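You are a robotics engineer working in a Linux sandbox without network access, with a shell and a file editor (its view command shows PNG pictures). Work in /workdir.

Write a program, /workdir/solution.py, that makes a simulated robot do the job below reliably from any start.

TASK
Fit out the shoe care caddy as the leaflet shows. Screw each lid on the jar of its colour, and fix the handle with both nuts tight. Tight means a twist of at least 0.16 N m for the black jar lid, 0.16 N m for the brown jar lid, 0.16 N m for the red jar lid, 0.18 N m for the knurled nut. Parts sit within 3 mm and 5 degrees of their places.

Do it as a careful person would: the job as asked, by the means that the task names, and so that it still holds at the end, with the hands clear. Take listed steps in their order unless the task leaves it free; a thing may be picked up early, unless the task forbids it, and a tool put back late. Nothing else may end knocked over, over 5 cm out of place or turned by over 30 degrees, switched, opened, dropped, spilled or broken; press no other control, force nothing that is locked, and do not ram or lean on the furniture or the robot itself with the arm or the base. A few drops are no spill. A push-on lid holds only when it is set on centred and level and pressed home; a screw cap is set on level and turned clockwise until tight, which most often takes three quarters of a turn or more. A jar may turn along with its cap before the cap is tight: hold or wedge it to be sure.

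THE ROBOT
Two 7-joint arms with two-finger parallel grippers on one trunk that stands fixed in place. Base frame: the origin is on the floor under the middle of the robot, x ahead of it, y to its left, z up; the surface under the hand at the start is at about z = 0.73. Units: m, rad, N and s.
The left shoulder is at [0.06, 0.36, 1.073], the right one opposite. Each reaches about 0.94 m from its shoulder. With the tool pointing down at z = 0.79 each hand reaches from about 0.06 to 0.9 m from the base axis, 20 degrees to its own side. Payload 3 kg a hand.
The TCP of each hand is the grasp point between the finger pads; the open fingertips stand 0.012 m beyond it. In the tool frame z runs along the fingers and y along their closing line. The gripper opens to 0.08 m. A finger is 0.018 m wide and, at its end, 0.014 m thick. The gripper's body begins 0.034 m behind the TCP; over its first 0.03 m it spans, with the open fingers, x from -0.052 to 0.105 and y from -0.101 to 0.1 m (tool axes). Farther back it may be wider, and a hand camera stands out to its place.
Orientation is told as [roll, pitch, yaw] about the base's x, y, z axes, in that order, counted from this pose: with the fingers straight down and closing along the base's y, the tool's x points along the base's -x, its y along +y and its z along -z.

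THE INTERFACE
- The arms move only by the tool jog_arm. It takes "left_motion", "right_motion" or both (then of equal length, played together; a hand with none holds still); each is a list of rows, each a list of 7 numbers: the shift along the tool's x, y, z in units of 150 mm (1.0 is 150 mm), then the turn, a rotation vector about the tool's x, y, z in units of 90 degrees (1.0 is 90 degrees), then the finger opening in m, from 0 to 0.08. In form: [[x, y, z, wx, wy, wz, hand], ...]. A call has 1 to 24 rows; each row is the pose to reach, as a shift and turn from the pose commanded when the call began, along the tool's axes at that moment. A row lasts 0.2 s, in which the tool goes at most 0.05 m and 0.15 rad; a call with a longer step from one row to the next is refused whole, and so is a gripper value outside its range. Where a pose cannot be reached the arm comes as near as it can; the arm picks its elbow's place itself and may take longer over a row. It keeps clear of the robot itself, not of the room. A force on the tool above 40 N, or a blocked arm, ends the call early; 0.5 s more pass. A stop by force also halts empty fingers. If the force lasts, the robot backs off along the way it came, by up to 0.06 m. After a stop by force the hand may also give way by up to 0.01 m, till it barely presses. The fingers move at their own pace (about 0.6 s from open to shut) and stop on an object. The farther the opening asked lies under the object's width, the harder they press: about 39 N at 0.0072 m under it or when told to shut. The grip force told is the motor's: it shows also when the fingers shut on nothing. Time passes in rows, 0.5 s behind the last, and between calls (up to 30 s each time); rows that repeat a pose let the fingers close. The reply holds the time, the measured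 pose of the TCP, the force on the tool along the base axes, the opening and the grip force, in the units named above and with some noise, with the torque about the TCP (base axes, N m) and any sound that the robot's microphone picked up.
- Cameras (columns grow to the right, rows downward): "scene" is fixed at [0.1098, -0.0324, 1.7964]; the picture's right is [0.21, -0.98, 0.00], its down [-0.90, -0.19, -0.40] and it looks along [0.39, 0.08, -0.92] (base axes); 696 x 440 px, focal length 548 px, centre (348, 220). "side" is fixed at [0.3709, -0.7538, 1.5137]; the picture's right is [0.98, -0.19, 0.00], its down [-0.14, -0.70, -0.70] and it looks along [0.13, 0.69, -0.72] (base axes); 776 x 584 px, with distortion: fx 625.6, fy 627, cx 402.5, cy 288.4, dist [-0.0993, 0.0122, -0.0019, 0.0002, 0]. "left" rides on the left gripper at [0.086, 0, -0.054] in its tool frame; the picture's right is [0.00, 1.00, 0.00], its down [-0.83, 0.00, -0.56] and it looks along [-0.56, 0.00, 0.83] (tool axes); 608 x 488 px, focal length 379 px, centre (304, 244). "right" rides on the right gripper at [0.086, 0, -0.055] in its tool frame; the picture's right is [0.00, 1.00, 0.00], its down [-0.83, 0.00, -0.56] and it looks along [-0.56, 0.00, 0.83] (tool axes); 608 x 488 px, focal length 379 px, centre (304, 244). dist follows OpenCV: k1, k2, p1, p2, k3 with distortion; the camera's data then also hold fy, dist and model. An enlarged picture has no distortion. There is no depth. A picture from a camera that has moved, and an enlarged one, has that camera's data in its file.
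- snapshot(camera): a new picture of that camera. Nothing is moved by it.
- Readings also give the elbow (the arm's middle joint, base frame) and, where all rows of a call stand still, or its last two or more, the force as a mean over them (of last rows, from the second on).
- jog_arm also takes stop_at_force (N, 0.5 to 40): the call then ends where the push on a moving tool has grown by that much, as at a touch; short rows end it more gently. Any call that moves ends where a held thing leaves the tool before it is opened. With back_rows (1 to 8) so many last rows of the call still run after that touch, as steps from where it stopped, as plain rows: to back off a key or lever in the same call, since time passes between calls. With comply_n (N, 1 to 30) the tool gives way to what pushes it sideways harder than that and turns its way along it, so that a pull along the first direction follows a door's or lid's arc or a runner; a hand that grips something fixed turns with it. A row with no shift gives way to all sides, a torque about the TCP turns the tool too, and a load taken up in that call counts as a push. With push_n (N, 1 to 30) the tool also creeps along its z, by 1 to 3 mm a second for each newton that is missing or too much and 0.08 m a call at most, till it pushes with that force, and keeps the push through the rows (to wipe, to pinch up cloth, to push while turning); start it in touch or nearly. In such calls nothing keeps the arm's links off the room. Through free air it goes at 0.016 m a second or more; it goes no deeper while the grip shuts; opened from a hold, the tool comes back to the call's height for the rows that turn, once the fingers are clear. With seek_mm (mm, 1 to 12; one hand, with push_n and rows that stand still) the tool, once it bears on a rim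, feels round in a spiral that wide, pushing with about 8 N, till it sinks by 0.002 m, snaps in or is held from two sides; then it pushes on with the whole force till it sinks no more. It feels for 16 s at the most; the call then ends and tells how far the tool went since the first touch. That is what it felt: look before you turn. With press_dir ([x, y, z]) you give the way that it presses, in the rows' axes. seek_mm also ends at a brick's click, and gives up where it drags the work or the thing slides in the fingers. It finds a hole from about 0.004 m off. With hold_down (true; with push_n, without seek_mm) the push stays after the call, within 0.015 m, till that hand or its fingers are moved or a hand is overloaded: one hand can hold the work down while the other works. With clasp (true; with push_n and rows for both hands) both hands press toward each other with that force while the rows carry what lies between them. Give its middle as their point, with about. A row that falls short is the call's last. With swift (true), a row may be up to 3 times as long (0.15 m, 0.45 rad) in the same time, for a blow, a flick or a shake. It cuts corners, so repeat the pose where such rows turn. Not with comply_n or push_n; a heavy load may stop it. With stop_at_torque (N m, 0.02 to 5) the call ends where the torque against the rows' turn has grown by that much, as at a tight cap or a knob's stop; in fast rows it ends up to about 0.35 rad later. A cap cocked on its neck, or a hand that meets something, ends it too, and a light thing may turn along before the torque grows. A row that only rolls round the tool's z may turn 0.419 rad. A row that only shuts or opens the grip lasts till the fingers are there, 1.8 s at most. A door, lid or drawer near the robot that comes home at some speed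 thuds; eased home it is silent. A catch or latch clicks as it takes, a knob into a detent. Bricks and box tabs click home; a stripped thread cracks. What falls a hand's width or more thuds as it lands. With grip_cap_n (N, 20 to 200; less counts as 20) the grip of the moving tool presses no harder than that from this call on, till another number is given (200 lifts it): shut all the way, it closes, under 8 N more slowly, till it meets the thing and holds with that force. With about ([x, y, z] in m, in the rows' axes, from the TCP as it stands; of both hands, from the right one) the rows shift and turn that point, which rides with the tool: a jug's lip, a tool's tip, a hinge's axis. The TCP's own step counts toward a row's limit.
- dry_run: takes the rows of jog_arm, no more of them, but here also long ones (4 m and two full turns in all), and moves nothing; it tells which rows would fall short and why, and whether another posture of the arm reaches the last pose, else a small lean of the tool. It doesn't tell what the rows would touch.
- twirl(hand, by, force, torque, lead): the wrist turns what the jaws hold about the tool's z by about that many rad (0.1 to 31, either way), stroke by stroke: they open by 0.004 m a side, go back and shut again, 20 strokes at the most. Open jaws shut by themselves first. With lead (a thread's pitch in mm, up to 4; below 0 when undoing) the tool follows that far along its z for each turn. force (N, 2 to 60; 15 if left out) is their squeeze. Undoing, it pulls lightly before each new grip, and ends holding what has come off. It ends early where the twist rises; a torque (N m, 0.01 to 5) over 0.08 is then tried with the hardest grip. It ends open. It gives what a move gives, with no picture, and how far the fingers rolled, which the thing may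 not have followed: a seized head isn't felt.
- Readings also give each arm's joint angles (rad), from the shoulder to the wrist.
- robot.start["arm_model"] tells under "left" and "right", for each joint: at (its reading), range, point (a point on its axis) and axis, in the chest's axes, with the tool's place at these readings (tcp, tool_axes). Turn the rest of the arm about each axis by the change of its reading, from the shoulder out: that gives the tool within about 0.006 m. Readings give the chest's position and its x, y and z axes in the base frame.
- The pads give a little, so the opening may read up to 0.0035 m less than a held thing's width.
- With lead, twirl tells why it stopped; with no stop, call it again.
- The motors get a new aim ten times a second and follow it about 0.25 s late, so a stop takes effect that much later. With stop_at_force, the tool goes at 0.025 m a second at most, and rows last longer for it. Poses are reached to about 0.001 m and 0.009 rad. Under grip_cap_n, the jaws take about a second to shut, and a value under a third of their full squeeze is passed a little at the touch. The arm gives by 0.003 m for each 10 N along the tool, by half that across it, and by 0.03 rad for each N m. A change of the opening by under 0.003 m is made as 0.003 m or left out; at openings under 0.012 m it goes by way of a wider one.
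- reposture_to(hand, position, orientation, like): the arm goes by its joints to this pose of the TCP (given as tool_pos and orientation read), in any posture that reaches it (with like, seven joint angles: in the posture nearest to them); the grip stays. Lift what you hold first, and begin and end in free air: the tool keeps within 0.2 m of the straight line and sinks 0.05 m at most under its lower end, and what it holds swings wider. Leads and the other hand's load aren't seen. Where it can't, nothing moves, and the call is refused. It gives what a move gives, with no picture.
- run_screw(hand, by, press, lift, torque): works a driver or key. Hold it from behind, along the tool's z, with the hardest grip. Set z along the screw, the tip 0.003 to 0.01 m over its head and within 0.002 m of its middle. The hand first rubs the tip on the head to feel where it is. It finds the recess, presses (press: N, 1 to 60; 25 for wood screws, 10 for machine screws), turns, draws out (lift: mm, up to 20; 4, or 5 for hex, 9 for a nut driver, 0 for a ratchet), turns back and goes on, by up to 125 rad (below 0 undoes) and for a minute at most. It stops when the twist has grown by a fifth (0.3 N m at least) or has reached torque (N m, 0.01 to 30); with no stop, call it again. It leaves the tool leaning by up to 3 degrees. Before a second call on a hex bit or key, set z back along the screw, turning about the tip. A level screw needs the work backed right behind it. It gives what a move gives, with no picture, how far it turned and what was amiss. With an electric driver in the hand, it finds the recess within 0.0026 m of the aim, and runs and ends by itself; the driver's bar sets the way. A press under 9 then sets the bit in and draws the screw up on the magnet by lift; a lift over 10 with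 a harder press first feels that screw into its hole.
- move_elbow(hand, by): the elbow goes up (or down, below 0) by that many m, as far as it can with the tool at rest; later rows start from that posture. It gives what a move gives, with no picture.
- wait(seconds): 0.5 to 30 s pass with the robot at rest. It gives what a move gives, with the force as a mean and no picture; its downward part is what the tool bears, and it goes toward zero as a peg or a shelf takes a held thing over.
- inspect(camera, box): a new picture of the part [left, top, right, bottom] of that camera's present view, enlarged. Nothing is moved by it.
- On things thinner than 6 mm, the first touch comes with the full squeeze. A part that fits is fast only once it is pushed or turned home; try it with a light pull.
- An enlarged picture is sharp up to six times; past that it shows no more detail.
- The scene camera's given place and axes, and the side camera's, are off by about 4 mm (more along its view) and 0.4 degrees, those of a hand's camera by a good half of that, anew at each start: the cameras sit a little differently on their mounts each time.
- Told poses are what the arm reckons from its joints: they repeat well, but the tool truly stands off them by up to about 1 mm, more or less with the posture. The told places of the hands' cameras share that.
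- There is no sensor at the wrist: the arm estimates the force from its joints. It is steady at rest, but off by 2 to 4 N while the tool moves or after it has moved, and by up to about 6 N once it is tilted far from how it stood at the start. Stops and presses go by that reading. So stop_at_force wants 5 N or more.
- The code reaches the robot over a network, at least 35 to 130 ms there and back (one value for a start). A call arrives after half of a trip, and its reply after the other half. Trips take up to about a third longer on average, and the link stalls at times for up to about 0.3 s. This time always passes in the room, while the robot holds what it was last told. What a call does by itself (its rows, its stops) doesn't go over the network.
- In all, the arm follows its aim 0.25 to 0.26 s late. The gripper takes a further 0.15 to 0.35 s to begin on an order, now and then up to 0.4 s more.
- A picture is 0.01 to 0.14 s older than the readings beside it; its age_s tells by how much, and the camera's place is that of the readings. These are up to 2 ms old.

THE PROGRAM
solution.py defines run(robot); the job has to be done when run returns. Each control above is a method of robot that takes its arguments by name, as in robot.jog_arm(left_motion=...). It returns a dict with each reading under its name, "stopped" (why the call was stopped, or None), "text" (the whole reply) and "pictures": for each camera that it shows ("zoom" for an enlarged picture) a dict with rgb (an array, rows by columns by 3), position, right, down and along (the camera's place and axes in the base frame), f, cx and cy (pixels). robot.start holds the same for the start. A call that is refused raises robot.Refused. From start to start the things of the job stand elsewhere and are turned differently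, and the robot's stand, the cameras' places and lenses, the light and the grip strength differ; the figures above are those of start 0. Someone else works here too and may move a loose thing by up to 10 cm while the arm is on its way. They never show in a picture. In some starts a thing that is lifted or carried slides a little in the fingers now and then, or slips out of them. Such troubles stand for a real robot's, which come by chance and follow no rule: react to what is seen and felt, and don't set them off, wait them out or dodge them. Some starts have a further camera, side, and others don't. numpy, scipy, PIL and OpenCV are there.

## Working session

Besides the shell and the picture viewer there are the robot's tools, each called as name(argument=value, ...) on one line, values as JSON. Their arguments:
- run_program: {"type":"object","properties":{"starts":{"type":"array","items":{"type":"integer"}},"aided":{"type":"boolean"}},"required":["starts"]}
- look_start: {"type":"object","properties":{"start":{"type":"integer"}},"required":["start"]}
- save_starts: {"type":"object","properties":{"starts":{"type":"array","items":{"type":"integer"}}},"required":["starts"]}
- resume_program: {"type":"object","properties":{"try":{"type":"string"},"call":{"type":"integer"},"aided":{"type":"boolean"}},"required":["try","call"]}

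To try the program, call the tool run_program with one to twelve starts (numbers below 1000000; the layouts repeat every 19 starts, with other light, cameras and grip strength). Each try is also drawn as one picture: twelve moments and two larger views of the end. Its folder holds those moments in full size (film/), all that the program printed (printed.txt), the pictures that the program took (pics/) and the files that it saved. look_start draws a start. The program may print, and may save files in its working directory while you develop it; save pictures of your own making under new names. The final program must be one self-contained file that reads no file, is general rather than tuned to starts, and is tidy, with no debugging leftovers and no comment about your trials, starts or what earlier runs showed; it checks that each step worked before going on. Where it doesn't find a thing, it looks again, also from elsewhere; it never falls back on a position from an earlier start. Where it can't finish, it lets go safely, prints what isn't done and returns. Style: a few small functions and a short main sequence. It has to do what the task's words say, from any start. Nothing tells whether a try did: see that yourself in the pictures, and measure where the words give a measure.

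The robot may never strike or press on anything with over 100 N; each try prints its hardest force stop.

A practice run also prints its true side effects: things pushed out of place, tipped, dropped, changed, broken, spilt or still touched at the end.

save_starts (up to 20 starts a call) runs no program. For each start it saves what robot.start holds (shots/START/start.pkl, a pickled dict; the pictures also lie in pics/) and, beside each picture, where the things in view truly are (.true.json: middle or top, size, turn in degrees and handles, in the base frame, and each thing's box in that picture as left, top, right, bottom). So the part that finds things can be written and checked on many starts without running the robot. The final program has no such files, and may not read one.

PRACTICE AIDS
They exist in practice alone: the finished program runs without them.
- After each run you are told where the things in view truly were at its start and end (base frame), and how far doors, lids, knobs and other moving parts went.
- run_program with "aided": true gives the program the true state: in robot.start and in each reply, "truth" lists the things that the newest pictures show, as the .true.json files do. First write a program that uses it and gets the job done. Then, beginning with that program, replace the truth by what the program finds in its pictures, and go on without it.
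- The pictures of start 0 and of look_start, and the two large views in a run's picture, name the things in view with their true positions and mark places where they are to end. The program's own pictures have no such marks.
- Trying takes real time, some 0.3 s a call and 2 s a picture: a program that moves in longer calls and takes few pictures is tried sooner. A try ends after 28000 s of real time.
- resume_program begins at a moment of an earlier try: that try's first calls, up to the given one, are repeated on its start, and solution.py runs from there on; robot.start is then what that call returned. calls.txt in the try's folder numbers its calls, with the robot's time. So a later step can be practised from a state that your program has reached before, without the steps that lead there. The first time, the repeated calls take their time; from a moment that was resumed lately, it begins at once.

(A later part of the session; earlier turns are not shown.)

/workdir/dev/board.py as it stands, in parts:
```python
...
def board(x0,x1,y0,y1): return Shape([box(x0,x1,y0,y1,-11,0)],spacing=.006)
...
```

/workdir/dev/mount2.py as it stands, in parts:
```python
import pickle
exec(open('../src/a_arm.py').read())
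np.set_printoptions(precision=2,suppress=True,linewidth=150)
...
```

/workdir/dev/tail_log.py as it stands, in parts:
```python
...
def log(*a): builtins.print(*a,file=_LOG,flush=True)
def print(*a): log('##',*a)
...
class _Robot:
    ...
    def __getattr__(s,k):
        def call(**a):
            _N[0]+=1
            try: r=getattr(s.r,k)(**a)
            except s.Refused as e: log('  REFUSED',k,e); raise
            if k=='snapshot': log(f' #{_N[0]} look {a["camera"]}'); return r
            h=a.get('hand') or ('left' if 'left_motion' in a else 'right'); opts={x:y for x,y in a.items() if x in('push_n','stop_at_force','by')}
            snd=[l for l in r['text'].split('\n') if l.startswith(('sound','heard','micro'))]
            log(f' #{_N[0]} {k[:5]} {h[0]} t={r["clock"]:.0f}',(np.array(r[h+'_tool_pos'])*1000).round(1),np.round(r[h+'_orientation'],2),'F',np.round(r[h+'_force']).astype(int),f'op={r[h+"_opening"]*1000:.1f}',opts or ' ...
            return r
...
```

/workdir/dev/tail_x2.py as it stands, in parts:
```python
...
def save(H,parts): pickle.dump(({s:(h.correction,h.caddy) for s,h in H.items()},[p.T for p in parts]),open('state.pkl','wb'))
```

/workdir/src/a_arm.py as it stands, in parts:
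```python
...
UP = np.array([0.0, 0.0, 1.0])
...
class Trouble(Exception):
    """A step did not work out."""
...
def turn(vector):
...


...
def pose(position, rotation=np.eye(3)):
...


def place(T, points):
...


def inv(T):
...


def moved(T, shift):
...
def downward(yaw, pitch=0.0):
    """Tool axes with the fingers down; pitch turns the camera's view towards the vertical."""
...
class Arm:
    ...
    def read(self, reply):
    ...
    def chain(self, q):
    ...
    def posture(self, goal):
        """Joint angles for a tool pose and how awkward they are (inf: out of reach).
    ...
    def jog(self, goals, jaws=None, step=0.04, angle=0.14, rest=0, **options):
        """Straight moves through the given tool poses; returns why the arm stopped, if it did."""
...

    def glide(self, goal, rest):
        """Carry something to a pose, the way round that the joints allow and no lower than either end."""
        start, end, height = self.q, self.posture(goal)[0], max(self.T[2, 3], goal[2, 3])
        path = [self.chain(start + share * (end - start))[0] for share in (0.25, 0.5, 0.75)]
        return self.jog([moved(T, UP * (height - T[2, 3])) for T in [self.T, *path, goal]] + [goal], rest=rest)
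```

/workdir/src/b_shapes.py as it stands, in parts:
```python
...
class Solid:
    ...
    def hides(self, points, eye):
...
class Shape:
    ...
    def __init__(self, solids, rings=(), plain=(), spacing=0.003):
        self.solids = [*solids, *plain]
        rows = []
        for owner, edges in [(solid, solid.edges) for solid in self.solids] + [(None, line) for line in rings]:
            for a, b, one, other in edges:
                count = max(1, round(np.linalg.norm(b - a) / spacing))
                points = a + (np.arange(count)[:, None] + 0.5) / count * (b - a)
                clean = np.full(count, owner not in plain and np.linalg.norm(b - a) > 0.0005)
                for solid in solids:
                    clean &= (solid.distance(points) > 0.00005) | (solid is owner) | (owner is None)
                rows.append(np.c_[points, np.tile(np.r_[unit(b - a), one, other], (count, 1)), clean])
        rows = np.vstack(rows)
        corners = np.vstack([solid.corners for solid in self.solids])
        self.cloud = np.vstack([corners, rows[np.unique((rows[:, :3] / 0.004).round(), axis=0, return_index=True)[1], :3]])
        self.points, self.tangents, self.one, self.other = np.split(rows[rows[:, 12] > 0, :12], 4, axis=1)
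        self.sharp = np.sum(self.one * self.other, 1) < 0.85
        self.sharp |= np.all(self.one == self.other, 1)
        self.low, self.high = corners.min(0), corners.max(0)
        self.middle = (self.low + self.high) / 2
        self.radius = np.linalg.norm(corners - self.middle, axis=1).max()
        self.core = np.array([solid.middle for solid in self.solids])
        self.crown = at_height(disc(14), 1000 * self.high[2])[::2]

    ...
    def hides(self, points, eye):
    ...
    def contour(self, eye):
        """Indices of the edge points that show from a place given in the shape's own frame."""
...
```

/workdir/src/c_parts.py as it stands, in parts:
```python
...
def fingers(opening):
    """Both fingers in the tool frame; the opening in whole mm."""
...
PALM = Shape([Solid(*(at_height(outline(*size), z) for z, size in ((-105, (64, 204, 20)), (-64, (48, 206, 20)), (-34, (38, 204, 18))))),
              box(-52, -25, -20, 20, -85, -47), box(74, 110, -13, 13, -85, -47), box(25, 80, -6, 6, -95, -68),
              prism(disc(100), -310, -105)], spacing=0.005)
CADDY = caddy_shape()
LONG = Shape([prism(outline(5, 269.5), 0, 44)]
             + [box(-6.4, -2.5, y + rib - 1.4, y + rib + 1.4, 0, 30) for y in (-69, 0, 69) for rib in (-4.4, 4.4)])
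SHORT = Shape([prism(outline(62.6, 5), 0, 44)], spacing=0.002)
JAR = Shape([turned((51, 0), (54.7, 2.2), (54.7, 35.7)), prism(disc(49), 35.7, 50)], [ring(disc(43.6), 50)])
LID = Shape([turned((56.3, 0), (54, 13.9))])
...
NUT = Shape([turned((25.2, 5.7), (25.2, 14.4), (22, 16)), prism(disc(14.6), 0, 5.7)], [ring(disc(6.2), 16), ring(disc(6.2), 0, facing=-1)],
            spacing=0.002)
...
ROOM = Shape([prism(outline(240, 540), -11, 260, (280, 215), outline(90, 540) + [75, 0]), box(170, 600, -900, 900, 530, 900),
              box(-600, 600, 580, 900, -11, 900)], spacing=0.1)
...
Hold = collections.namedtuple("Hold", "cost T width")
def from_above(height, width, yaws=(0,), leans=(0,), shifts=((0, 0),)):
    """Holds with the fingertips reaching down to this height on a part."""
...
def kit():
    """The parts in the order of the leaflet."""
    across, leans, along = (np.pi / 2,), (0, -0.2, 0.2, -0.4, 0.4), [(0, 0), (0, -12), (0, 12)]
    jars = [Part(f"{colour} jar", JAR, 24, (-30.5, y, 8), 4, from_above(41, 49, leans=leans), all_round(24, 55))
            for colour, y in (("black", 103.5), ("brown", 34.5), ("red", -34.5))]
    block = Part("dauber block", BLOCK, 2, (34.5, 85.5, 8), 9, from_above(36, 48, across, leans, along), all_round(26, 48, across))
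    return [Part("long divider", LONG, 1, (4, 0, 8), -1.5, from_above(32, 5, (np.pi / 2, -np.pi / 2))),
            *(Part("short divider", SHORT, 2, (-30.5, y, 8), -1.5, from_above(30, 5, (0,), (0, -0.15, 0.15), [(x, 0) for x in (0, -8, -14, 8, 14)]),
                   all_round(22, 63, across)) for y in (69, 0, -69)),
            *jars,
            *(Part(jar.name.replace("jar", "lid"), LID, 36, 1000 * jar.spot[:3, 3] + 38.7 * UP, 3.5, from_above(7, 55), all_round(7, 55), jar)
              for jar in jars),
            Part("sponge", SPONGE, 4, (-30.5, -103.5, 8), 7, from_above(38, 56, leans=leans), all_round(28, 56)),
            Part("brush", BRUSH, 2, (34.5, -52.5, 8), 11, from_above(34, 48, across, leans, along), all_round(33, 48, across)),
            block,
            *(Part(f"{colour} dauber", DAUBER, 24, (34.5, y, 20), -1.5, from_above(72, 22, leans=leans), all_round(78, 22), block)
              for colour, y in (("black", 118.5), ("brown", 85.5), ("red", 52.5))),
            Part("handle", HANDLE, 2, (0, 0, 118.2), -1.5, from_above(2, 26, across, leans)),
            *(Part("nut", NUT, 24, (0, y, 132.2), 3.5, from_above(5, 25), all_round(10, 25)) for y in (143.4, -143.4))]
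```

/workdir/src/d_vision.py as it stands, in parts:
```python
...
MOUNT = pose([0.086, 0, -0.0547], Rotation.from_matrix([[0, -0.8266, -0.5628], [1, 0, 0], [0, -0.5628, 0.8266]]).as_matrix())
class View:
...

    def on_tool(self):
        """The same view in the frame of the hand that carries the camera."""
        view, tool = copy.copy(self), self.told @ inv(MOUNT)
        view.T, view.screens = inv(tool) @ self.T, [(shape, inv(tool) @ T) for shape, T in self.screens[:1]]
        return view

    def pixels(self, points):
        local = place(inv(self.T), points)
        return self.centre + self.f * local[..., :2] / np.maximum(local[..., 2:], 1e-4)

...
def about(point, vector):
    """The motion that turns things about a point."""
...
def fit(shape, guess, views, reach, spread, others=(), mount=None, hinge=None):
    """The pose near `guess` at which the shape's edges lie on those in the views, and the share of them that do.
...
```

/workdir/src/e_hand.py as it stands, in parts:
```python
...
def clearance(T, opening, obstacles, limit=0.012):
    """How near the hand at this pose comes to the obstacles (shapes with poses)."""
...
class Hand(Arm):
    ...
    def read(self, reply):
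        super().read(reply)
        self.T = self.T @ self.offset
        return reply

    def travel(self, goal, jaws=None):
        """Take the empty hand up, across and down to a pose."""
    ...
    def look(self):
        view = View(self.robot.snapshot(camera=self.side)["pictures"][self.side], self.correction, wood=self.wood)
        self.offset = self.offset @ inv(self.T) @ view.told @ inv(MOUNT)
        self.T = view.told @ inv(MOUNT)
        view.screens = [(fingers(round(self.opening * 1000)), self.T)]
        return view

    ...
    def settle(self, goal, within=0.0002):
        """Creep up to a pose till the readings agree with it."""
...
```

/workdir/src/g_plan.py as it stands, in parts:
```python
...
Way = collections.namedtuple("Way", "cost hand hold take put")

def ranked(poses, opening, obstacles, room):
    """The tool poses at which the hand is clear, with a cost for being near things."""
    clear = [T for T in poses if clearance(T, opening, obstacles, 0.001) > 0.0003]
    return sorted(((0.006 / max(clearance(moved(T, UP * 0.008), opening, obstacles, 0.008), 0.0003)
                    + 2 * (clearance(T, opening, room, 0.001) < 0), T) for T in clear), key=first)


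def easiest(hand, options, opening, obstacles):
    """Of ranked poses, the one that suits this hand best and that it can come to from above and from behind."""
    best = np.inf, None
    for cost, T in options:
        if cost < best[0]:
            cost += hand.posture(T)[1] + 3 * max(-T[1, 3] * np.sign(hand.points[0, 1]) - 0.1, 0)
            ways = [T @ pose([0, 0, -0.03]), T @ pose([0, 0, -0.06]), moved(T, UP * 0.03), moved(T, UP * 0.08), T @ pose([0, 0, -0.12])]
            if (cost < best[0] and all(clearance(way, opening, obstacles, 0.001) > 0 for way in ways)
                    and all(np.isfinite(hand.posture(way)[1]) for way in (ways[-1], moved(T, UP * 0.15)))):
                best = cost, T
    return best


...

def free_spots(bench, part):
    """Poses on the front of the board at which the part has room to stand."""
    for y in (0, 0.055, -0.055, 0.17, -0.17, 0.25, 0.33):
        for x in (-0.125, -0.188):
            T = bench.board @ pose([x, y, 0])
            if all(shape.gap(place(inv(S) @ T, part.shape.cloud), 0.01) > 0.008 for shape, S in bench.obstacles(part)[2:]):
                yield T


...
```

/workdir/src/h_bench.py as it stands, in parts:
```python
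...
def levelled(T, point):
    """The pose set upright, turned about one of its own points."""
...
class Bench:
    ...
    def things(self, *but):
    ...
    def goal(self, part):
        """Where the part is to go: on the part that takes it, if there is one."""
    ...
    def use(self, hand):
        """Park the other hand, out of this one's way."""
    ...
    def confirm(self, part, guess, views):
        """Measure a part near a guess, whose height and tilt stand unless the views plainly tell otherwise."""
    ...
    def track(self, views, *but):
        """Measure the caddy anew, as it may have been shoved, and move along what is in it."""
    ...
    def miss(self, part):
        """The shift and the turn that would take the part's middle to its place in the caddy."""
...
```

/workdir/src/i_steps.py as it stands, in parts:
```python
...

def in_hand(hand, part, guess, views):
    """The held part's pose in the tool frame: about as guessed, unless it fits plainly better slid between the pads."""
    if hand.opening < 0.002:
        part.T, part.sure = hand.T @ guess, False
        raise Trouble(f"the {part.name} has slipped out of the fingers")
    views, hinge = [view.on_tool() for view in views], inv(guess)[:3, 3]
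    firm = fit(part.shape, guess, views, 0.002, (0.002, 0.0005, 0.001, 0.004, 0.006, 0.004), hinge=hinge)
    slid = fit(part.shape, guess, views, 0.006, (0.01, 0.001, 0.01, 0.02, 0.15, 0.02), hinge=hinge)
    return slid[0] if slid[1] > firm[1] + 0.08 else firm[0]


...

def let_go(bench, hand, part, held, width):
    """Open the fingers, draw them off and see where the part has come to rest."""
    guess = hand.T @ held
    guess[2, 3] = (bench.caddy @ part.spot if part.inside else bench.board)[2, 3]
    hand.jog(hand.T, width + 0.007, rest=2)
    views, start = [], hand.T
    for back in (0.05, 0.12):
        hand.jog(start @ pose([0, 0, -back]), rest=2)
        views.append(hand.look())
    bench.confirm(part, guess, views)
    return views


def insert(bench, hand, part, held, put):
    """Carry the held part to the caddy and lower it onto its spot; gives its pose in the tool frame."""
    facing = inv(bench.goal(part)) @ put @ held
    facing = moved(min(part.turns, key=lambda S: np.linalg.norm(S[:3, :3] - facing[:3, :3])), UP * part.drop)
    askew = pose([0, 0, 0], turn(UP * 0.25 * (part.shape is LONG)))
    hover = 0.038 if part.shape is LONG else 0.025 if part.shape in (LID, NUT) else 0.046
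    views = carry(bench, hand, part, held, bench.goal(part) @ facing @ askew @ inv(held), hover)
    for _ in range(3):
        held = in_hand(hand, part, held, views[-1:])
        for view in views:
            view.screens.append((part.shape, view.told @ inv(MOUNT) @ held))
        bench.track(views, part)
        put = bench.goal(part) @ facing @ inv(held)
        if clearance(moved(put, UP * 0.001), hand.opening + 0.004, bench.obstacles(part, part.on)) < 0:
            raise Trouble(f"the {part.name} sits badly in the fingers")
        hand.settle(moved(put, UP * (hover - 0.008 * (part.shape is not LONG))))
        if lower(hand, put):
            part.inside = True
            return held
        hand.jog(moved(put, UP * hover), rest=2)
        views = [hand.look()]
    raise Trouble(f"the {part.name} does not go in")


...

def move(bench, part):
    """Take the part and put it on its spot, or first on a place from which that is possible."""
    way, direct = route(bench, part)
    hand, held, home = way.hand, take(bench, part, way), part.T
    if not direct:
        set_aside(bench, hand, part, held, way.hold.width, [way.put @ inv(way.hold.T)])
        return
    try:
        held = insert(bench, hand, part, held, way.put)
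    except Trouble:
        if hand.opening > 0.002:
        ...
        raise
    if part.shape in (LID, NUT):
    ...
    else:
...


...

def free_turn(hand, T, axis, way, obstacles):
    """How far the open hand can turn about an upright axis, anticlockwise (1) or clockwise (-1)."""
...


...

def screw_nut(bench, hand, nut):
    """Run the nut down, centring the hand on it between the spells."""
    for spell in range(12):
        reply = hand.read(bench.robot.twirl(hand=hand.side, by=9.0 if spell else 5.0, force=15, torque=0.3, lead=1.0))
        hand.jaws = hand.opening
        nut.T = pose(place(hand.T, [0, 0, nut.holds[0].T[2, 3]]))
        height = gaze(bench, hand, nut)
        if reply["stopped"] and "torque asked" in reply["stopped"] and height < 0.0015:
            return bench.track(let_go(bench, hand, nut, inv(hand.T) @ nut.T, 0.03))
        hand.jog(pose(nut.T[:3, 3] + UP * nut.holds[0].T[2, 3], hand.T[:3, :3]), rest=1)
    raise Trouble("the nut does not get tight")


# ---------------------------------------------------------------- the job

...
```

```bash
cd /workdir; awk '/STATE .* black lid/{p=1} p' runs/024_start40/log.txt | cut -c1-230 | grep -v "look \(right\|left\)" | head -60
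```

```text
STATE 262 black lid
== black lid left direct=True cost=1.5 hold=0.00 take [113. 234.  18.  74. 383. 299.] put [  -31.   104.    69.    -0.     2. -1756.] 0s
 #263 jog_a l t=374 [487.4   4.7 968.8] [ 0.   -0.    2.37] F [0 2 0] op=69.1  
 #264 repos l t=380 [675.3 271.9 970. ] [0.13 0.37 0.33] F [ 0  0 -1] op=69.1  
 #265 jog_a l t=381 [675.4 271.7 869.7] [0.14 0.36 0.33] F [1 2 0] op=69.1  
 #267 jog_a l t=383 [652.9 273.2 814.1] [0.14 0.36 0.33] F [2 0 2] op=69.1  
   fit LID n=2 r=5 share=0.74 [ 0.5 -1.1 -0.1 -0.   0.3 38. ]
   fit LID n=2 r=5 share=0.73 [ 0.6 -1.1 -0.6 12.7  2.5 51.2]
 #269 jog_a l t=384 [640.  273.6 781.9] [0.14 0.37 0.37] F [0 1 0] op=69.1  
 #270 jog_a l t=386 [631.3 273.4 757.9] [0.13 0.36 0.36] F [2 2 0] op=69.1 {'stop_at_force': 8} 
 #271 jog_a l t=387 [631.4 273.3 757.9] [0.14 0.36 0.37] F [2 2 0] op=54.8  
   fit LID n=1 r=2 share=0.75 [ 0.  -0.4 -0.4  0.2 -3.8 -0. ]
   fit LID n=1 r=6 share=0.79 [ -0.4  -0.5  -0.1  -2.6 -15.9  -0.2]
 #273 jog_a l t=389 [631.2 274.  928.7] [0.14 0.36 0.37] F [1 1 0] op=54.8  
 #274 jog_a l t=394 [487.  143.9 919. ] [ 0.   -0.   -1.76] F [-1  0  0] op=54.8  
 #276 jog_a l t=396 [486.1 143.6 834.3] [ 0.   -0.   -1.75] F [ 2  1 -1] op=54.8  
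   fit LID n=1 r=2 share=0.57 [ 0.3  0.  -0.1 -0.4 -2.9 -0. ]
   fit LID n=1 r=6 share=0.59 [ -0.5  -0.1   0.4  -3.6 -13.1  -0. ]
   fit CADDY n=2 r=2 share=0.85 [-0.1  0.2 -0.  -1.4 -0.2 -0.3]
 #278 jog_a l t=397 [487.3 144.  826.4] [ 0.   -0.   -1.76] F [2 0 1] op=54.8  
 #279 jog_a l t=398 [486.6 143.6 826.2] [ 0.   -0.   -1.76] F [0 0 1] op=54.8  
 #280 jog_a l t=399 [486.6 143.6 826.2] [ 0.   -0.   -1.76] F [0 0 2] op=54.8  
 #281 jog_a l t=400 [486.9 143.  811.8] [ 0.01  0.   -1.75] F [-1  4  8] op=54.8 {'stop_at_force': 10} 
 #282 jog_a l t=402 [487.3 142.7 811.1] [ 0.01  0.   -1.94] F [-7  1 26] op=54.8 {'push_n': 27} 
 #283 jog_a l t=403 [486.1 143.3 811.3] [ 0.02  0.   -1.94] F [ 1 -1  0] op=54.6  
 #284 jog_a l t=404 [486.3 143.4 810.9] [ 0.01  0.   -1.95] F [0 1 1] op=65.5  
   fit LID n=1 r=3 share=0.35 [-4.5  2.6 -0.1 -3.5 -2.9 -0. ]
## the black lid has come off
 #286 jog_a l t=406 [486.3 143.4 810.9] [ 0.01  0.   -1.95] F [0 1 1] op=73.6  
 #287 jog_a l t=407 [486.5 143.4 969.7] [ 0.01  0.   -1.95] F [0 0 1] op=73.6  
 #288 repos l t=412 [464.5 111.7 970. ] [-0.  -0.   1.1] F [ 0  0 -2] op=73.6  
 #289 jog_a l t=413 [463.2 111.4 949.5] [0.  0.  1.1] F [0 0 0] op=73.6  
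 #291 repos l t=416 [536.2 146.  970. ] [-0.   0.5 -0. ] F [-1  1  0] op=73.6  
 #292 jog_a l t=417 [537.4 145.4 949.4] [-0.   0.5 -0. ] F [0 2 0] op=73.6  
 #294 repos l t=419 [443.6 145.7 970.6] [ 0.  0. -0.] F [ 1 -1  3] op=73.6  
 #295 jog_a l t=420 [443.8 146.9 948.9] [-0. -0. -0.] F [0 1 0] op=73.6  
 #297 repos l t=422 [468.4 181.5 969.8] [-0.   0.  -1.2] F [1 0 2] op=73.6  
 #298 jog_a l t=423 [467.8 181.1 949.7] [ 0.   0.  -1.2] F [ 1 -1  0] op=73.6  
 #300 repos l t=426 [496.  158.7 970.3] [ 0.   0.1 -2.4] F [ 1  0 -2] op=73.6  
 #301 jog_a l t=427 [497.3 159.2 949.4] [-0.    0.09 -2.4 ] F [ 0 -1 -2] op=73.6  
  locate black lid 0.28 [134. -31.  -4.] [-0.27  0.09  0.96] 6s
 #303 repos l t=439 [ 436.9   58.9 1041.8] [ 0.  -0.   1.1] F [1 0 2] op=73.6  
 #304 jog_a l t=440 [ 436.5   56.8 1040.7] [ 0.  -0.   1.1] F [ 0  1 -1] op=73.6  
 #306 repos l t=442 [ 461.3  146.2 1056.1] [ 0.    0.25 -0.  ] F [ 1 -1  2] op=73.6  
 #307 jog_a l t=443 [ 461.6  145.  1056.5] [0.   0.25 0.  ] F [ 3 -2  1] op=73.6  
 #309 repos l t=445 [ 382.8  145.9 1041.5] [-0.  0.  0.] F [0 1 0] op=73.6  
 #310 jog_a l t=446 [ 385.8  146.8 1041.6] [ 0. -0. -0.] F [0 0 0] op=73.6  
 #312 repos l t=449 [ 446.3  237.1 1041.4] [ 0.  -0.  -1.2] F [ 0  0 -1] op=73.6  
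 #313 jog_a l t=450 [ 446.2  237.  1041.5] [-0.  -0.  -1.2] F [ 0 -2  0] op=73.6  
 #315 repos l t=452 [ 531.6  191.4 1050.2] [ 0.   0.1 -2.4] F [-1 -1  2] op=73.6  
 #316 jog_a l t=453 [ 534.4  192.2 1049.1] [ 0.   0.1 -2.4] F [ 0 -1  2] op=73.6  
  locate black lid 0.41 [212. 199.  36.] [-0.97  0.18 -0.14] 21s
 #318 repos l t=480 [ 418.6  -55.8 1059.6] [-0.   0.   1.1] F [ 1 -2 -1] op=73.6  
 #319 jog_a l t=481 [ 417.1  -58.2 1058.7] [-0.   0.   1.1] F [0 0 1] op=73.6  
 #321 repos l t=484 [ 441.9   39.6 1076.5] [ 0.    0.25 -0.  ] F [-2  0  1] op=73.6  
  REFUSED jog_arm row 1 steps farther than a row can; nothing moved
## row 1 steps farther than a row can; nothing moved
 #323 repos l t=486 [464.2 111.5 970.2] [ 0.  -0.   1.1] F [ 1 -1 -1] op=73.6  
  REFUSED jog_arm row 1 steps farther than a row can; nothing moved
## row 1 steps farther than a row can; nothing moved
```

```bash
cd /workdir; ls runs/024_start40/pics | tail -50 | grep png | tr '\n' ' '; sed -n '281,286p' runs/024_start40/calls.txt | cut -c1-200; grep -m2 "changed by as" runs/024_start38/calls.txt | cut -c1-600; head -3 runs/024_start38/calls.txt | cut -c1-300
```

```text
271_left.png 275_left.png 277_left.png 282_left.png 285_left.png 287_left.png 294_left.png 296_left.png 301_left.png 303_left.png 307_left.png 310_left.png 313_left.png 321_left.png 326_left.png 330_left.png 333_left.png 336_left.png 339_left.png 343_left.png 346_left.png 349_left.png 352_left.png 355_left.png 359_left.png 281 400.5 s jog_arm
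282 401.9 s jog_arm
283 402.7 s jog_arm
284 403.9 s jog_arm
285 403.9 s snapshot
286 405.6 s jog_arm
1 1.3 s jog_arm
2 2.9 s reposture_to
3 3.9 s jog_arm
```

```bash
cd /workdir; cat > dev/pics.py <<'E'
import sys,glob,re,numpy as np,cv2
from PIL import Image
# usage: pics.py RUN cols scale call...  (pictures of the given snapshot calls, by log numbering)
run=glob.glob(f'/workdir/runs/{sys.argv[1]}*')[0]; cols=int(sys.argv[2]); sc=float(sys.argv[3])
looks=[int(m.group(1)) for l in open(run+'/log.txt') for m in [re.match(r' #(\d+) look',l)] if m]
files=sorted(glob.glob(run+'/pics/*.png'),key=lambda f:int(f.split('/')[-1].split('_')[0]))[-len(looks):]
ims=[]
for c in sys.argv[4:]:
    f=files[looks.index(int(c))]; im=np.array(Image.open(f).convert('RGB')); im=(255*(im/255.)**0.7).astype(np.uint8)
    im=cv2.resize(im,None,fx=sc,fy=sc,interpolation=cv2.INTER_AREA if sc<1 else cv2.INTER_CUBIC); cv2.putText(im,c,(5,20),0,0.6,(255,255,0),2); ims.append(im)
h,w=ims[0].shape[:2]; W=np.zeros((h*((len(ims)+cols-1)//cols),w*cols,3),np.uint8)
for k,i in enumerate(ims): W[h*(k//cols):h*(k//cols)+h,w*(k%cols):w*(k%cols)+w]=i
Image.fromarray(W).save('/tmp/p.png')
E
python3 dev/pics.py 024_start40 2 1 277 285
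```

```text
(no output)
```

View /tmp/p.png

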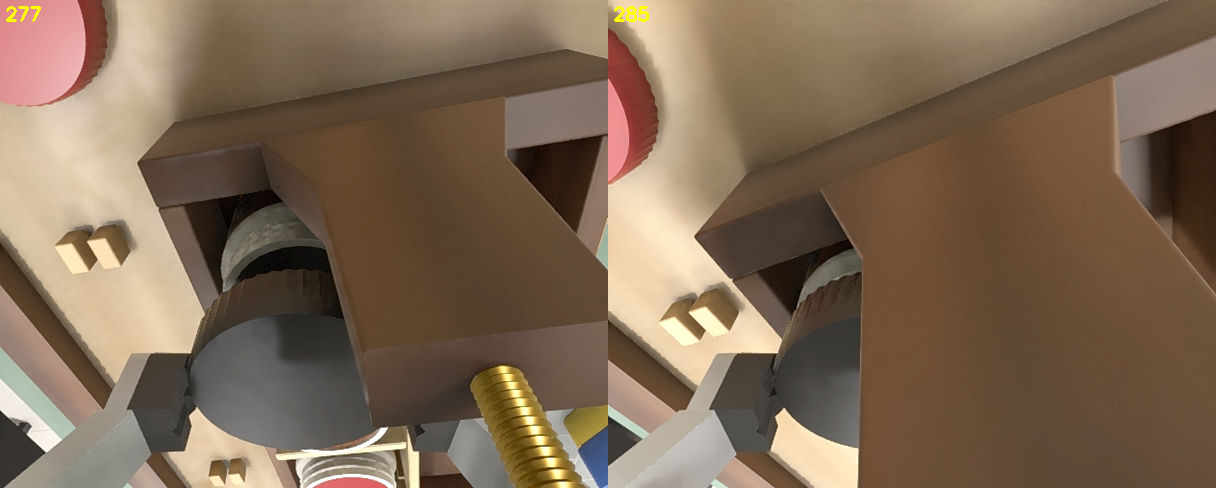

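```bash
cd /workdir; cat > /tmp/t1.py <<'E'
exec(open('/workdir/dev/lab.py').read())
parts=kit()
obs=[(CADDY,np.eye(4))]+[(p.shape,p.spot) for p in parts[:7]]
for lid in parts[7:10]:
    s=''
    for yaw in np.arange(-180,180,5):
        T=pose(lid.spot[:3,3]+UP*0.019,downward(np.radians(yaw)))
        c=min(clearance(moved(T,UP*dz),0.066,[o for o in obs if o[0] is not JAR]) for dz in (0,0.006))
        eye=place(T@MOUNT,[0,0,0]); P=place(lid.spot,LID.points[LID.contour(place(inv(lid.spot),eye))]); hid=CADDY.hides(P,eye).mean()
        if c>0.001: s+=f' {yaw}:{c*1000:.0f}/{hid*100:.0f}'
    print(lid.name,s)
E
python3 /tmp/t1.py
```

```text
black lid  -160:2/0 -155:2/18 -150:2/37 -145:2/50 -140:2/68 -115:2/68 -110:2/59 -105:2/51 -100:2/44 -95:2/40 -90:2/35 -85:2/31 -80:1/23
brown lid  -180:2/0 -175:2/0 -170:2/0 -165:2/0 -160:2/0 -155:2/0 -150:2/0 -145:2/0 -140:2/0 -135:2/0 -130:2/0 -125:2/0 -90:2/0 -85:2/0 -80:2/0 -75:2/0 -70:2/0 -65:2/0 -60:2/0 -55:2/0 -50:2/0 -45:2/0 -40:2/0 -35:2/0 -30:2/0 -25:2/0 -20:2/0 0:2/0 5:2/0 10:2/0 15:2/0 20:2/0 25:2/0 30:2/0 35:2/0 40:2/0 45:2/0 50:2/0 55:2/0 60:2/0 65:2/0 70:2/0 75:2/0 80:2/0 85:2/0 90:2/0 95:2/0 100:2/0 105:2/0 110:2/0 115:2/0 120:2/0 125:2/0 130:2/0 135:2/0 140:2/0 145:2/0 150:2/0 155:2/0 160:2/0
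red lid  -180:2/0 -160:2/0 -155:2/0 -150:2/0 -145:2/0 -140:2/0 -135:2/0 -130:2/0 -125:2/0 -120:2/0 -115:2/0 -110:2/0 -105:2/0 -100:2/0 -95:2/0 -90:2/0 -85:2/0 -80:2/0 -75:2/0 -70:2/0 -65:2/0 -60:2/0 -55:2/0 -50:2/0 -45:2/0 -40:2/0 -35:2/0 -30:2/0 -25:2/0 -20:2/0 -15:2/0 -10:2/0 -5:2/0 0:2/0 20:2/0 25:2/0 30:2/0 35:2/0 40:2/0 45:2/0 50:2/0 55:2/0 60:2/0 65:2/0 70:2/0 75:2/0 80:2/0 85:2/0 90:2/0 125:2/0 130:2/0 135:2/0 140:2/0 145:2/0 150:2/0 155:2/0 160:2/0 165:2/0 170:2/0 175:2/0
```

```bash
cd /workdir; python3 - <<'E'
def sub(p,a,b,n=1):
    s=open(p).read(); assert a in s,(p,a); open(p,'w').write(s.replace(a,b) if n==0 else s.replace(a,b,n))
def between(p,a,b,new):
    s=open(p).read(); i=s.index(a); j=s.index(b,i) if b else len(s); open(p,'w').write(s[:i]+new+s[j:])
open('dev/ed.py','w').write('''def sub(p,a,b,n=1):
    p='/workdir/src/'+p; s=open(p).read(); assert a in s,(p,a); open(p,'w').write(s.replace(a,b) if n==0 else s.replace(a,b,n))
def between(p,a,b,new):
    p='/workdir/src/'+p; s=open(p).read(); i=s.index(a); j=s.index(b,i) if b else len(s); open(p,'w').write(s[:i]+new+s[j:])
''')
E
python3 - <<'E'
exec(open('/workdir/dev/ed.py').read())
sub('e_hand.py','''        super().read(reply)
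        self.T = self.T @ self.offset
''','''        super().read(reply)
        self.told, self.T = self.T, self.T @ self.offset
''')
sub('e_hand.py','''        self.offset = self.offset @ inv(self.T) @ view.told @ inv(MOUNT)
        self.T = view.told @ inv(MOUNT)
''','''        self.T = view.told @ inv(MOUNT)
        self.offset = inv(self.told) @ self.T
''')
sub('d_vision.py','for shape, T in self.screens[:1]]','for shape, T in self.screens]')
sub('b_shapes.py','''        self.crown =''','''        self.top = self.cloud[self.cloud[:, 2] > self.high[2] - 0.001]
        self.crown =''')
between('a_arm.py','    def glide(',None,'''    def arc(self, goal):
        """Tool poses from here to a goal, the way round that the joints allow."""
        end = self.posture(goal)[0]
        return [self.T, *(self.chain(self.q + share * (end - self.q))[0] for share in np.arange(1, 12) / 12), goal]
''')
sub('c_parts.py','3.5, from_above(7, 55)','3.5, from_above(7.5, 55)')
sub('c_parts.py','(0, y, 132.2), 3.5,','(0, y, 132.2), 6.5,')
between('g_plan.py','def easiest(','def free_spots','''def easiest(hand, options, opening, obstacles, like=None):
    """Of ranked poses, the one that suits this hand best and that it can come to from above and from behind.

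    With `like`, a tool pose, one is preferred from which the wrist has little to turn."""
    best, roll = (np.inf, None), None if like is None else hand.posture(like)[0][6]
    for cost, T in options:
        if cost < best[0]:
            q, awkward = hand.posture(T)
            cost += awkward + 3 * max(-T[1, 3] * np.sign(hand.points[0, 1]) - 0.1, 0) + (0 if roll is None else 0.15 * abs(q[6] - roll))
            ways = [T @ pose([0, 0, -0.03]), T @ pose([0, 0, -0.06]), moved(T, UP * 0.03), moved(T, UP * 0.08), T @ pose([0, 0, -0.12])]
            if (cost < best[0] and all(clearance(way, opening, obstacles, 0.001) > 0 for way in ways)
                    and all(np.isfinite(hand.posture(way)[1]) for way in (ways[-1], moved(T, UP * 0.15)))):
                best = cost, T
    return best


def landings(bench, part, goals, hold):
    """Ranked tool poses that put a part so held on one of the goals; those that let the camera see it count as better."""
    def hidden(T):
        M = inv(bench.caddy) @ T
        return CADDY.hides(place(M @ inv(hold.T), part.shape.top), place(M, MOUNT[:3, 3])).mean()

    poses = [goal @ S @ hold.T for goal in goals for S in part.turns]
    options = ranked(poses, hold.width + 0.006, bench.obstacles(part, part.on), [(ROOM, bench.board)])
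    return sorted(((cost + 5 * hidden(T), T) for cost, T in options), key=first)


def plan(bench, part, start, goals, holds):
    """The cheapest way to take a part that lies at `start` to one of the goals."""
    best, obstacles = Way(np.inf, None, None, None, None), bench.obstacles(part)
    for hold in sorted(holds, key=first):
        if hold.cost + 1.5 < best.cost:
            takes = ranked([start @ S @ hold.T for S in part.turns], gape(hold), obstacles, [(ROOM, bench.board)])
            puts = landings(bench, part, goals, hold) if takes else []
            for hand in bench.hands:
                put_cost, put = easiest(hand, puts, hold.width + 0.006, bench.obstacles(part, part.on))
                take_cost, take = easiest(hand, takes if put is not None else [], gape(hold), obstacles, put)
                best = min(best, Way(hold.cost + take_cost + put_cost, hand, hold, take, put), key=first)
    return best


def arch(bench, hand, part, held, goal):
    """Tool poses that take the held part to above a tool pose, as high as the things on the way ask for."""
    relief = np.full((400, 400), bench.board[2, 3] + 0.045, np.float32)
    for shape, T in bench.obstacles(part)[2:]:
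        for corners in (place(T, solid.corners) for solid in shape.solids):
            patch = cv2.fillConvexPoly(np.zeros_like(relief), cv2.convexHull(cells(corners)[:, ::-1].copy()), corners[:, 2].max())
            relief = np.maximum(relief, patch)
    relief = cv2.dilate(relief, np.ones((9, 9)))
    path, points = hand.arc(goal), np.vstack([place(held, part.shape.cloud), fingers(round(hand.opening * 1000)).cloud, PALM.cloud])
    need = [T[2, 3] + 0.018 + np.max(relief[tuple(cells(cloud).T)] - cloud[:, 2]) for T in path for cloud in [place(T, points)]]
    need[0], need[-1] = max(need[0], hand.T[2, 3]), max(need[-1], goal[2, 3])
    return [moved(T, UP * (min(max(need[:k + 2]), max(need[max(k - 1, 0):])) - T[2, 3])) for k, T in enumerate(path)]


''')
sub('g_plan.py','''def ranked(''','''def gape(hold):
    return min(hold.width + 0.014, 0.08)


def cells(points):
    return np.clip((points[:, :2] + [0.2, 0.8]) / 0.004, 0, 399).astype(np.int32)


def ranked(''')
between('i_steps.py','def in_hand(','def let_go(','''def in_hand(bench, hand, part, guess, views):
    """The held part's pose in the tool frame: about as guessed, unless it fits plainly better slid between the pads."""
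    if hand.opening < 0.002:
        part.T, part.sure = hand.T @ guess, False
        raise Trouble(f"the {part.name} has slipped out of the fingers")
    views, hinge = [view.on_tool([(CADDY, bench.caddy)]) for view in views], inv(guess)[:3, 3]
    firm = fit(part.shape, guess, views, 0.002, (0.001, 0.0005, 0.0005, 0.004, 0.006, 0.004), hinge=hinge)
    slid = fit(part.shape, guess, views, 0.006, (0.01, 0.001, 0.01, 0.02, 0.15, 0.02), hinge=hinge)
    return slid[0] if slid[1] > firm[1] + 0.08 else firm[0]


def take(bench, part, way):
    """Grip the part; gives its pose in the tool frame."""
    hand, held = bench.use(way.hand), inv(way.take) @ part.T
    hand.travel(way.take @ pose([0, 0, -0.12]), gape(way.hold))
    views = [hand.look()]
    hand.jog(way.take @ pose([0, 0, -0.06]), rest=1)
    bench.confirm(part, part.T, views + [hand.look()])
    grip = part.T @ inv(held)
    if np.linalg.norm(grip[:3, 3] - way.take[:3, 3]) > 0.003 and clearance(grip, hand.jaws, bench.obstacles(part)) < 0:
        raise Trouble(f"the {part.name} needs another hold")
    part.sure = False
    hand.jog(grip @ pose([0, 0, -0.025]))
    hand.jog(grip, stop_at_force=8, rest=1)
    if np.linalg.norm(grip[:3, 3] - hand.T[:3, 3]) > 0.003:
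        raise Trouble(f"the fingers met something on their way to the {part.name}")
    hand.jog(hand.T, 0.0, rest=2)
    if not 0.5 * way.hold.width < hand.opening < way.hold.width + 0.003:
        raise Trouble(f"the fingers did not close on the {part.name}")
    part.inside = False
    return in_hand(bench, hand, part, inv(hand.T) @ part.T, [hand.look()])


def carry(bench, hand, part, held, goal):
    """Bring the held part over whatever is in the way and down to a tool pose; gives two views taken on the way down."""
    views, path = [], arch(bench, hand, part, held, goal)
    for leg in (path, goal):
        stopped = hand.jog(leg, rest=2)
        part.T = hand.T @ held
        if stopped or hand.opening < 0.002:
            raise Trouble(f"the {part.name} did not get there: {stopped}")
        views.append(hand.look())
    return views


def lower(hand, path):
    """Go down a path, as far as a touch allows; tells whether that was near its end."""
    hand.jog(path, step=0.005, stop_at_force=10, rest=1)
    return hand.T[2, 3] < path[-1][2, 3] + 0.007


''')
between('i_steps.py','def insert(','def move(','''def way_in(part):
    """The last stretch to a part's spot, as poses in the spot's frame.

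    The long divider comes down askew between the studs; a short one is laid against the long one before it meets the front wall."""
    if part.shape is LONG:
        steps = [(0, 38, 0.25), (0, 38, 0)]
    elif part.shape is SHORT:
        steps = [(-2.5, 52, 0), (-2.5, 40, 0), (1.3, 39, 0), (1.3, 27, 0)]
    else:
        steps = [(0, 1000 * part.drop + height, 0) for height in ((25, 12) if part.shape in (LID, NUT) else (46, 38))]
    return [pose([x / 1000, 0, z / 1000], turn(UP * yaw)) for x, z, yaw in [*steps, (steps[-1][0], 1000 * part.drop, 0)]]


def insert(bench, hand, part, held, put):
    """Carry the held part to the caddy and lower it onto its spot; gives its pose in the tool frame."""
    facing = min(part.turns, key=lambda S: np.linalg.norm((bench.goal(part) @ S - put @ held)[:3, :3]))
    steps = way_in(part)
    views = carry(bench, hand, part, held, bench.goal(part) @ steps[0] @ facing @ inv(held))
    for _ in range(3):
        held = in_hand(bench, hand, part, held, views[-1:])
        for view in views:
            view.screens.append((part.shape, view.told @ inv(MOUNT) @ held))
        bench.track(views, part)
        path = [bench.goal(part) @ step @ facing @ inv(held) for step in steps]
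        if clearance(moved(path[-1], UP * 0.001), hand.opening + 0.004, bench.obstacles(part, part.on)) < 0:
            raise Trouble(f"the {part.name} sits badly in the fingers")
        hand.jog(path[:-2])
        hand.settle(path[-2] if part.shape is not SHORT else path[1])
        if lower(hand, path[2:]):
            part.inside = True
            return held
        hand.jog(moved(hand.T, UP * (path[0][2, 3] - hand.T[2, 3])), rest=2)
        views = [hand.look()]
    raise Trouble(f"the {part.name} does not go in")


def set_aside(bench, hand, part, held, width, spots):
    """Stand the held part on the first of these places that the hand can get to."""
    for spot in spots:
        put = easiest(hand, landings(bench, part, [spot], Hold(0, inv(held), width)), width + 0.006, bench.obstacles(part), hand.T)[1]
        if put is not None:
            spot = put @ held
            held = in_hand(bench, hand, part, held, carry(bench, hand, part, held, moved(put, UP * 0.04)))
            lower(hand, [moved(spot @ inv(held), -UP * 0.002)])
            return let_go(bench, hand, part, held, width)
    raise Trouble(f"there is no room to set the {part.name} down")


''')
sub('i_steps.py','''        hand.jog(path[:-2])
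        hand.settle(path[-2] if part.shape is not SHORT else path[1])
''','''        hand.jog(path[0])
        hand.settle(path[1])
''')
between('d_vision.py','    def on_tool(','    def pixels(','''    def on_tool(self, screens):
        """The same view, with further screens, in the frame of the hand that carries the camera."""
        view, back = copy.copy(self), MOUNT @ inv(self.told)
        view.T, view.screens = back @ self.T, [(shape, back @ T) for shape, T in self.screens + screens]
        return view

''')
between('i_steps.py','def free_turn(','def screw_nut(','''def free_turn(hand, axis, way, obstacles):
    """How far the open hand can turn about an upright axis, anticlockwise (1) or clockwise (-1)."""
    for angle in np.arange(0.04, 2.6, 0.04):
        roll = hand.q[6] - hand.sign * way * angle
        if (not hand.range[6, 0] + 0.2 < roll < hand.range[6, 1] - 0.2
                or clearance(about(axis, UP * way * angle) @ hand.T, 0.066, obstacles, 0.004) < 0.0025):
            break
    return angle - 0.04


def gaze(bench, hand, part, held):
    """Measure a part that is being screwed on; gives its height over its seat."""
    part.T, share = fit(part.shape, levelled(hand.T @ held, part.shape.middle), [hand.look()], 0.004,
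                        (0.003, 0.003, 0.0007, 0.004, 0.004, 0.001), bench.things(part, part.on))
    if share < 0.35:
        part.sure = part.inside = False
        raise Trouble(f"the {part.name} has come off")
    return part.T[2, 3] - (bench.caddy @ part.spot)[2, 3]


def upright_hold(hand, part):
    """The tool pose that holds a round part on its axis, turned as the hand is now."""
    return pose(part.T[:3, 3] + UP * part.holds[0].T[2, 3], downward(np.arctan2(-hand.T[0, 1], hand.T[1, 1])))


def screw_lid(bench, hand, lid):
    """Turn the lid in strokes, pressing so that the jar stays put, till two strokes running end on the torque.

    After each new grip the jar is slid to the middle of its compartment."""
    obstacles, tight = [thing for thing in bench.things(lid, lid.on) if thing[0] not in (LONG, SHORT)], 0
    for _ in range(45):
        held, axis = inv(hand.T) @ lid.T, lid.T[:3, 3]
        turns = np.arange(free_turn(hand, axis, -1, obstacles), 0, -0.05 if tight else -0.1)[::-1]
        stopped = hand.jog([hand.T] * 2 + [about(axis, -UP * angle) @ hand.T for angle in turns[:22]], push_n=27, stop_at_torque=0.3)
        hand.jog(moved(hand.T, UP * 0.0004 * max(hand.force[2], 0)))
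        hand.jog(hand.T, 0.066, rest=1)
        back = free_turn(hand, place(hand.T, held[:3, 3]), 1, obstacles)
        hand.jog([about(place(hand.T, held[:3, 3]), UP * angle) @ hand.T for angle in np.linspace(0, back, 4)[1:]], rest=1)
        height = gaze(bench, hand, lid, held)
        tight = tight + 1 if stopped and "torque" in stopped and height < 0.002 else 0
        hand.jog(upright_hold(hand, lid), rest=1)
        held = inv(hand.T) @ lid.T
        hand.jog(hand.T, 0.0, rest=2)
        hand.jog(moved(hand.T, bench.miss(lid)[0] * [1, 1, 0]), rest=1)
        lid.T = hand.T @ held
        if tight == 2:
            views = let_go(bench, hand, lid, held, 0.057)
            lid.on.T = lid.T @ inv(lid.spot) @ lid.on.spot
            return bench.track(views)
    raise Trouble(f"the {lid.name} does not get tight")


''')
between('i_steps.py','def screw_nut(','# ---------------------------------------------------------------- the job','''def screw_nut(bench, hand, nut):
    """Run the nut down, centring the hand on it between the spells."""
    for spell in range(12):
        held = inv(hand.T) @ nut.T
        stopped = hand.read(bench.robot.twirl(hand=hand.side, by=9.0 if spell else 5.0, force=15, torque=0.3, lead=1.0))["stopped"]
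        hand.jaws = hand.opening
        height = gaze(bench, hand, nut, held)
        if stopped and "torque asked" in stopped and height < 0.002:
            return bench.track(let_go(bench, hand, nut, inv(hand.T) @ nut.T, 0.03))
        hand.jog(upright_hold(hand, nut), rest=1)
    raise Trouble("the nut does not get tight")


''')
E
sed -i "s/'F',np.round(r\[h+'_force'\]).astype(int),/'F',np.round(r[h+'_force']).astype(int),*(['Tz',r[h+'_wrist_torque'][2]] if 'push_n' in a or k=='twirl' else []),/" dev/tail_log.py
cat > dev/lg.sh <<'E'
#!/bin/bash
# lg.sh RUN 'state pattern' nlines
awk "/$2/{p=1} p" /workdir/runs/$1*/log.txt | grep -v "look \(right\|left\)" | sed -e 's/jog_a //; s/stopped in row/row/; s/(\(right\|left\) hand)//; s/; the commanded.*//; s/  */ /g' -e "s/{'stop_at_force': \([0-9]*\)}/sf\1/; s/the force on the tool changed.*/TOUCH/" | cut -c1-${4:-170} | head -${3:-60}
E
chmod +x dev/lg.sh; dev/mk.sh log
```

```text
ok
```

run_program(starts=[38,40])

```text
start 38: the program ran to its end; ended at 1261 s after 768 calls; force stops 1, the hardest at 40 N; side effects: none; picture: runs/025_start38/film.png
truly, at the start (base frame, m): long divider middle [0.441, -0.009, 0.763], turned -90.0 degrees; short divider middle [0.473, -0.214, 0.763], turned -90.0 degrees; short divider middle [0.473, -0.256, 0.763], turned -90.0 degrees; short divider middle [0.473, -0.298, 0.763], turned -90.0 degrees; black cream jar middle [0.621, 0.393, 0.763], turned 10.0 degrees; black cream dauber middle [0.388, -0.234, 0.789], turned -90.0 degrees; brown cream jar middle [0.527, 0.347, 0.766], turned -124.0 degrees; brown cream dauber middle [0.388, -0.289, 0.789], turned -90.0 degrees; red cream jar middle [0.375, 0.398, 0.762], turned -29.0 degrees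; red cream dauber middle [0.388, -0.344, 0.789], turned -90.0 degrees; dauber block middle [0.558, -0.254, 0.763], turned -90.0 degrees; shine sponge middle [0.724, -0.301, 0.754], turned 131.0 degrees; horsehair brush middle [0.591, -0.391, 0.763], turned -175.0 degrees; caddy handle middle [0.385, -0.009, 0.748], turned -90.0 degrees; black jar lid middle [0.655, 0.239, 0.748], turned -113.0 degrees; brown jar lid middle [0.538, 0.236, 0.748], turned -90.0 degrees
truly, at the end (base frame, m): long divider middle [0.57, -0.009, 0.771], turned -90.0 degrees; short divider middle [0.537, 0.06, 0.771], turned -91.0 degrees; short divider middle [0.537, -0.009, 0.771], turned -90.0 degrees; short divider middle [0.537, -0.077, 0.771], turned -91.0 degrees; black cream jar middle [0.54, 0.096, 0.774], turned -47.0 degrees; black cream dauber middle [0.388, -0.234, 0.789], turned -90.0 degrees; brown cream jar middle [0.535, 0.022, 0.774], turned -149.0 degrees; brown cream dauber middle [0.388, -0.289, 0.789], turned -90.0 degrees; red cream jar middle [0.536, -0.042, 0.774], turned -126.0 degrees; red cream dauber middle [0.388, -0.344, 0.789], turned -90.0 degrees; dauber block middle [0.558, -0.254, 0.763], turned -90.0 degrees; shine sponge middle [0.724, -0.301, 0.754], turned 131.0 degrees; horsehair brush middle [0.591, -0.391, 0.763], turned -175.0 degrees; caddy handle middle [0.385, -0.009, 0.748], turned -90.0 degrees; black jar lid middle [0.54, 0.096, 0.8], turned -134.0 degrees; brown jar lid middle [0.538, 0.236, 0.748], turned -90.0 degrees
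1108s; long divider: 0.6/0.3 | the short divider does not go in | short divider: 1.0/0.3 | short divider: 0.6/0.1 | short divider: 0.5/0.6 | black jar: 1.9/0.1 | brown jar: 0.5/0.2 | red jar: 0.8/0.2 | the black lid has come off | the black lid is not to be seen | the black lid is not to be seen | the black lid is not to be seen | the black lid is not to be seen | the black lid is not to be seen | Stopping: the black lid could not be fitted. Not done: black lid, brown lid, red lid, spon

start 40: the program ran to its end; ended at 462 s after 294 calls; force stops 0; side effects: none; picture: runs/025_start40/film.png
truly, at the start (base frame, m): long divider middle [0.391, 0.041, 0.763], turned -90.0 degrees; short divider middle [0.423, -0.164, 0.763], turned -90.0 degrees; short divider middle [0.423, -0.206, 0.763], turned -90.0 degrees; short divider middle [0.423, -0.248, 0.763], turned -90.0 degrees; black cream jar middle [0.649, 0.39, 0.76], turned -2.0 degrees; black cream dauber middle [0.338, -0.184, 0.789], turned -90.0 degrees; brown cream jar middle [0.476, 0.407, 0.766], turned -166.0 degrees; brown cream dauber middle [0.338, -0.239, 0.789], turned -90.0 degrees; red cream jar middle [0.379, 0.365, 0.766], turned -4.0 degrees; red cream dauber middle [0.338, -0.294, 0.789], turned -90.0 degrees; dauber block middle [0.592, -0.16, 0.763], turned -170.0 degrees; shine sponge middle [0.677, -0.058, 0.754], turned 63.0 degrees; horsehair brush middle [0.573, -0.299, 0.763], turned 127.0 degrees; caddy handle middle [0.335, 0.041, 0.748], turned -90.0 degrees; black jar lid middle [0.626, 0.274, 0.747], turned -95.0 degrees; brown jar lid middle [0.515, 0.263, 0.748], turned -172.0 degrees
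truly, at the end (base frame, m): long divider middle [0.333, 0.056, 0.761], turned -176.0 degrees; short divider middle [0.483, -0.058, 0.786], turned -90.0 degrees; short divider middle [0.423, -0.206, 0.763], turned -90.0 degrees; short divider middle [0.423, -0.248, 0.763], turned -90.0 degrees; black cream jar middle [0.649, 0.39, 0.76], turned -2.0 degrees; black cream dauber middle [0.338, -0.184, 0.789], turned -90.0 degrees; brown cream jar middle [0.476, 0.407, 0.766], turned -166.0 degrees; brown cream dauber middle [0.338, -0.239, 0.789], turned -90.0 degrees; red cream jar middle [0.379, 0.365, 0.766], turned -4.0 degrees; red cream dauber middle [0.338, -0.294, 0.789], turned -90.0 degrees; dauber block middle [0.592, -0.16, 0.763], turned -170.0 degrees; shine sponge middle [0.677, -0.058, 0.754], turned 63.0 degrees; horsehair brush middle [0.573, -0.299, 0.763], turned 127.0 degrees; caddy handle middle [0.335, 0.041, 0.748], turned -90.0 degrees; black jar lid middle [0.626, 0.274, 0.747], turned -95.0 degrees; brown jar lid middle [0.515, 0.263, 0.748], turned -172.0 degrees
377s; long divider: 1.0/0.2 | the short divider did not get there: stopped in row 10 (right hand): the held thing left t | the fingers did not close on the short divider | the short divider sits badly in the fingers | the fingers did not close on the short divider | the short divider is not where it should be | no hand can take the short divider as it lies | Stopping: the short divider could not be fitted. Not done: short divider, short divider, s
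```

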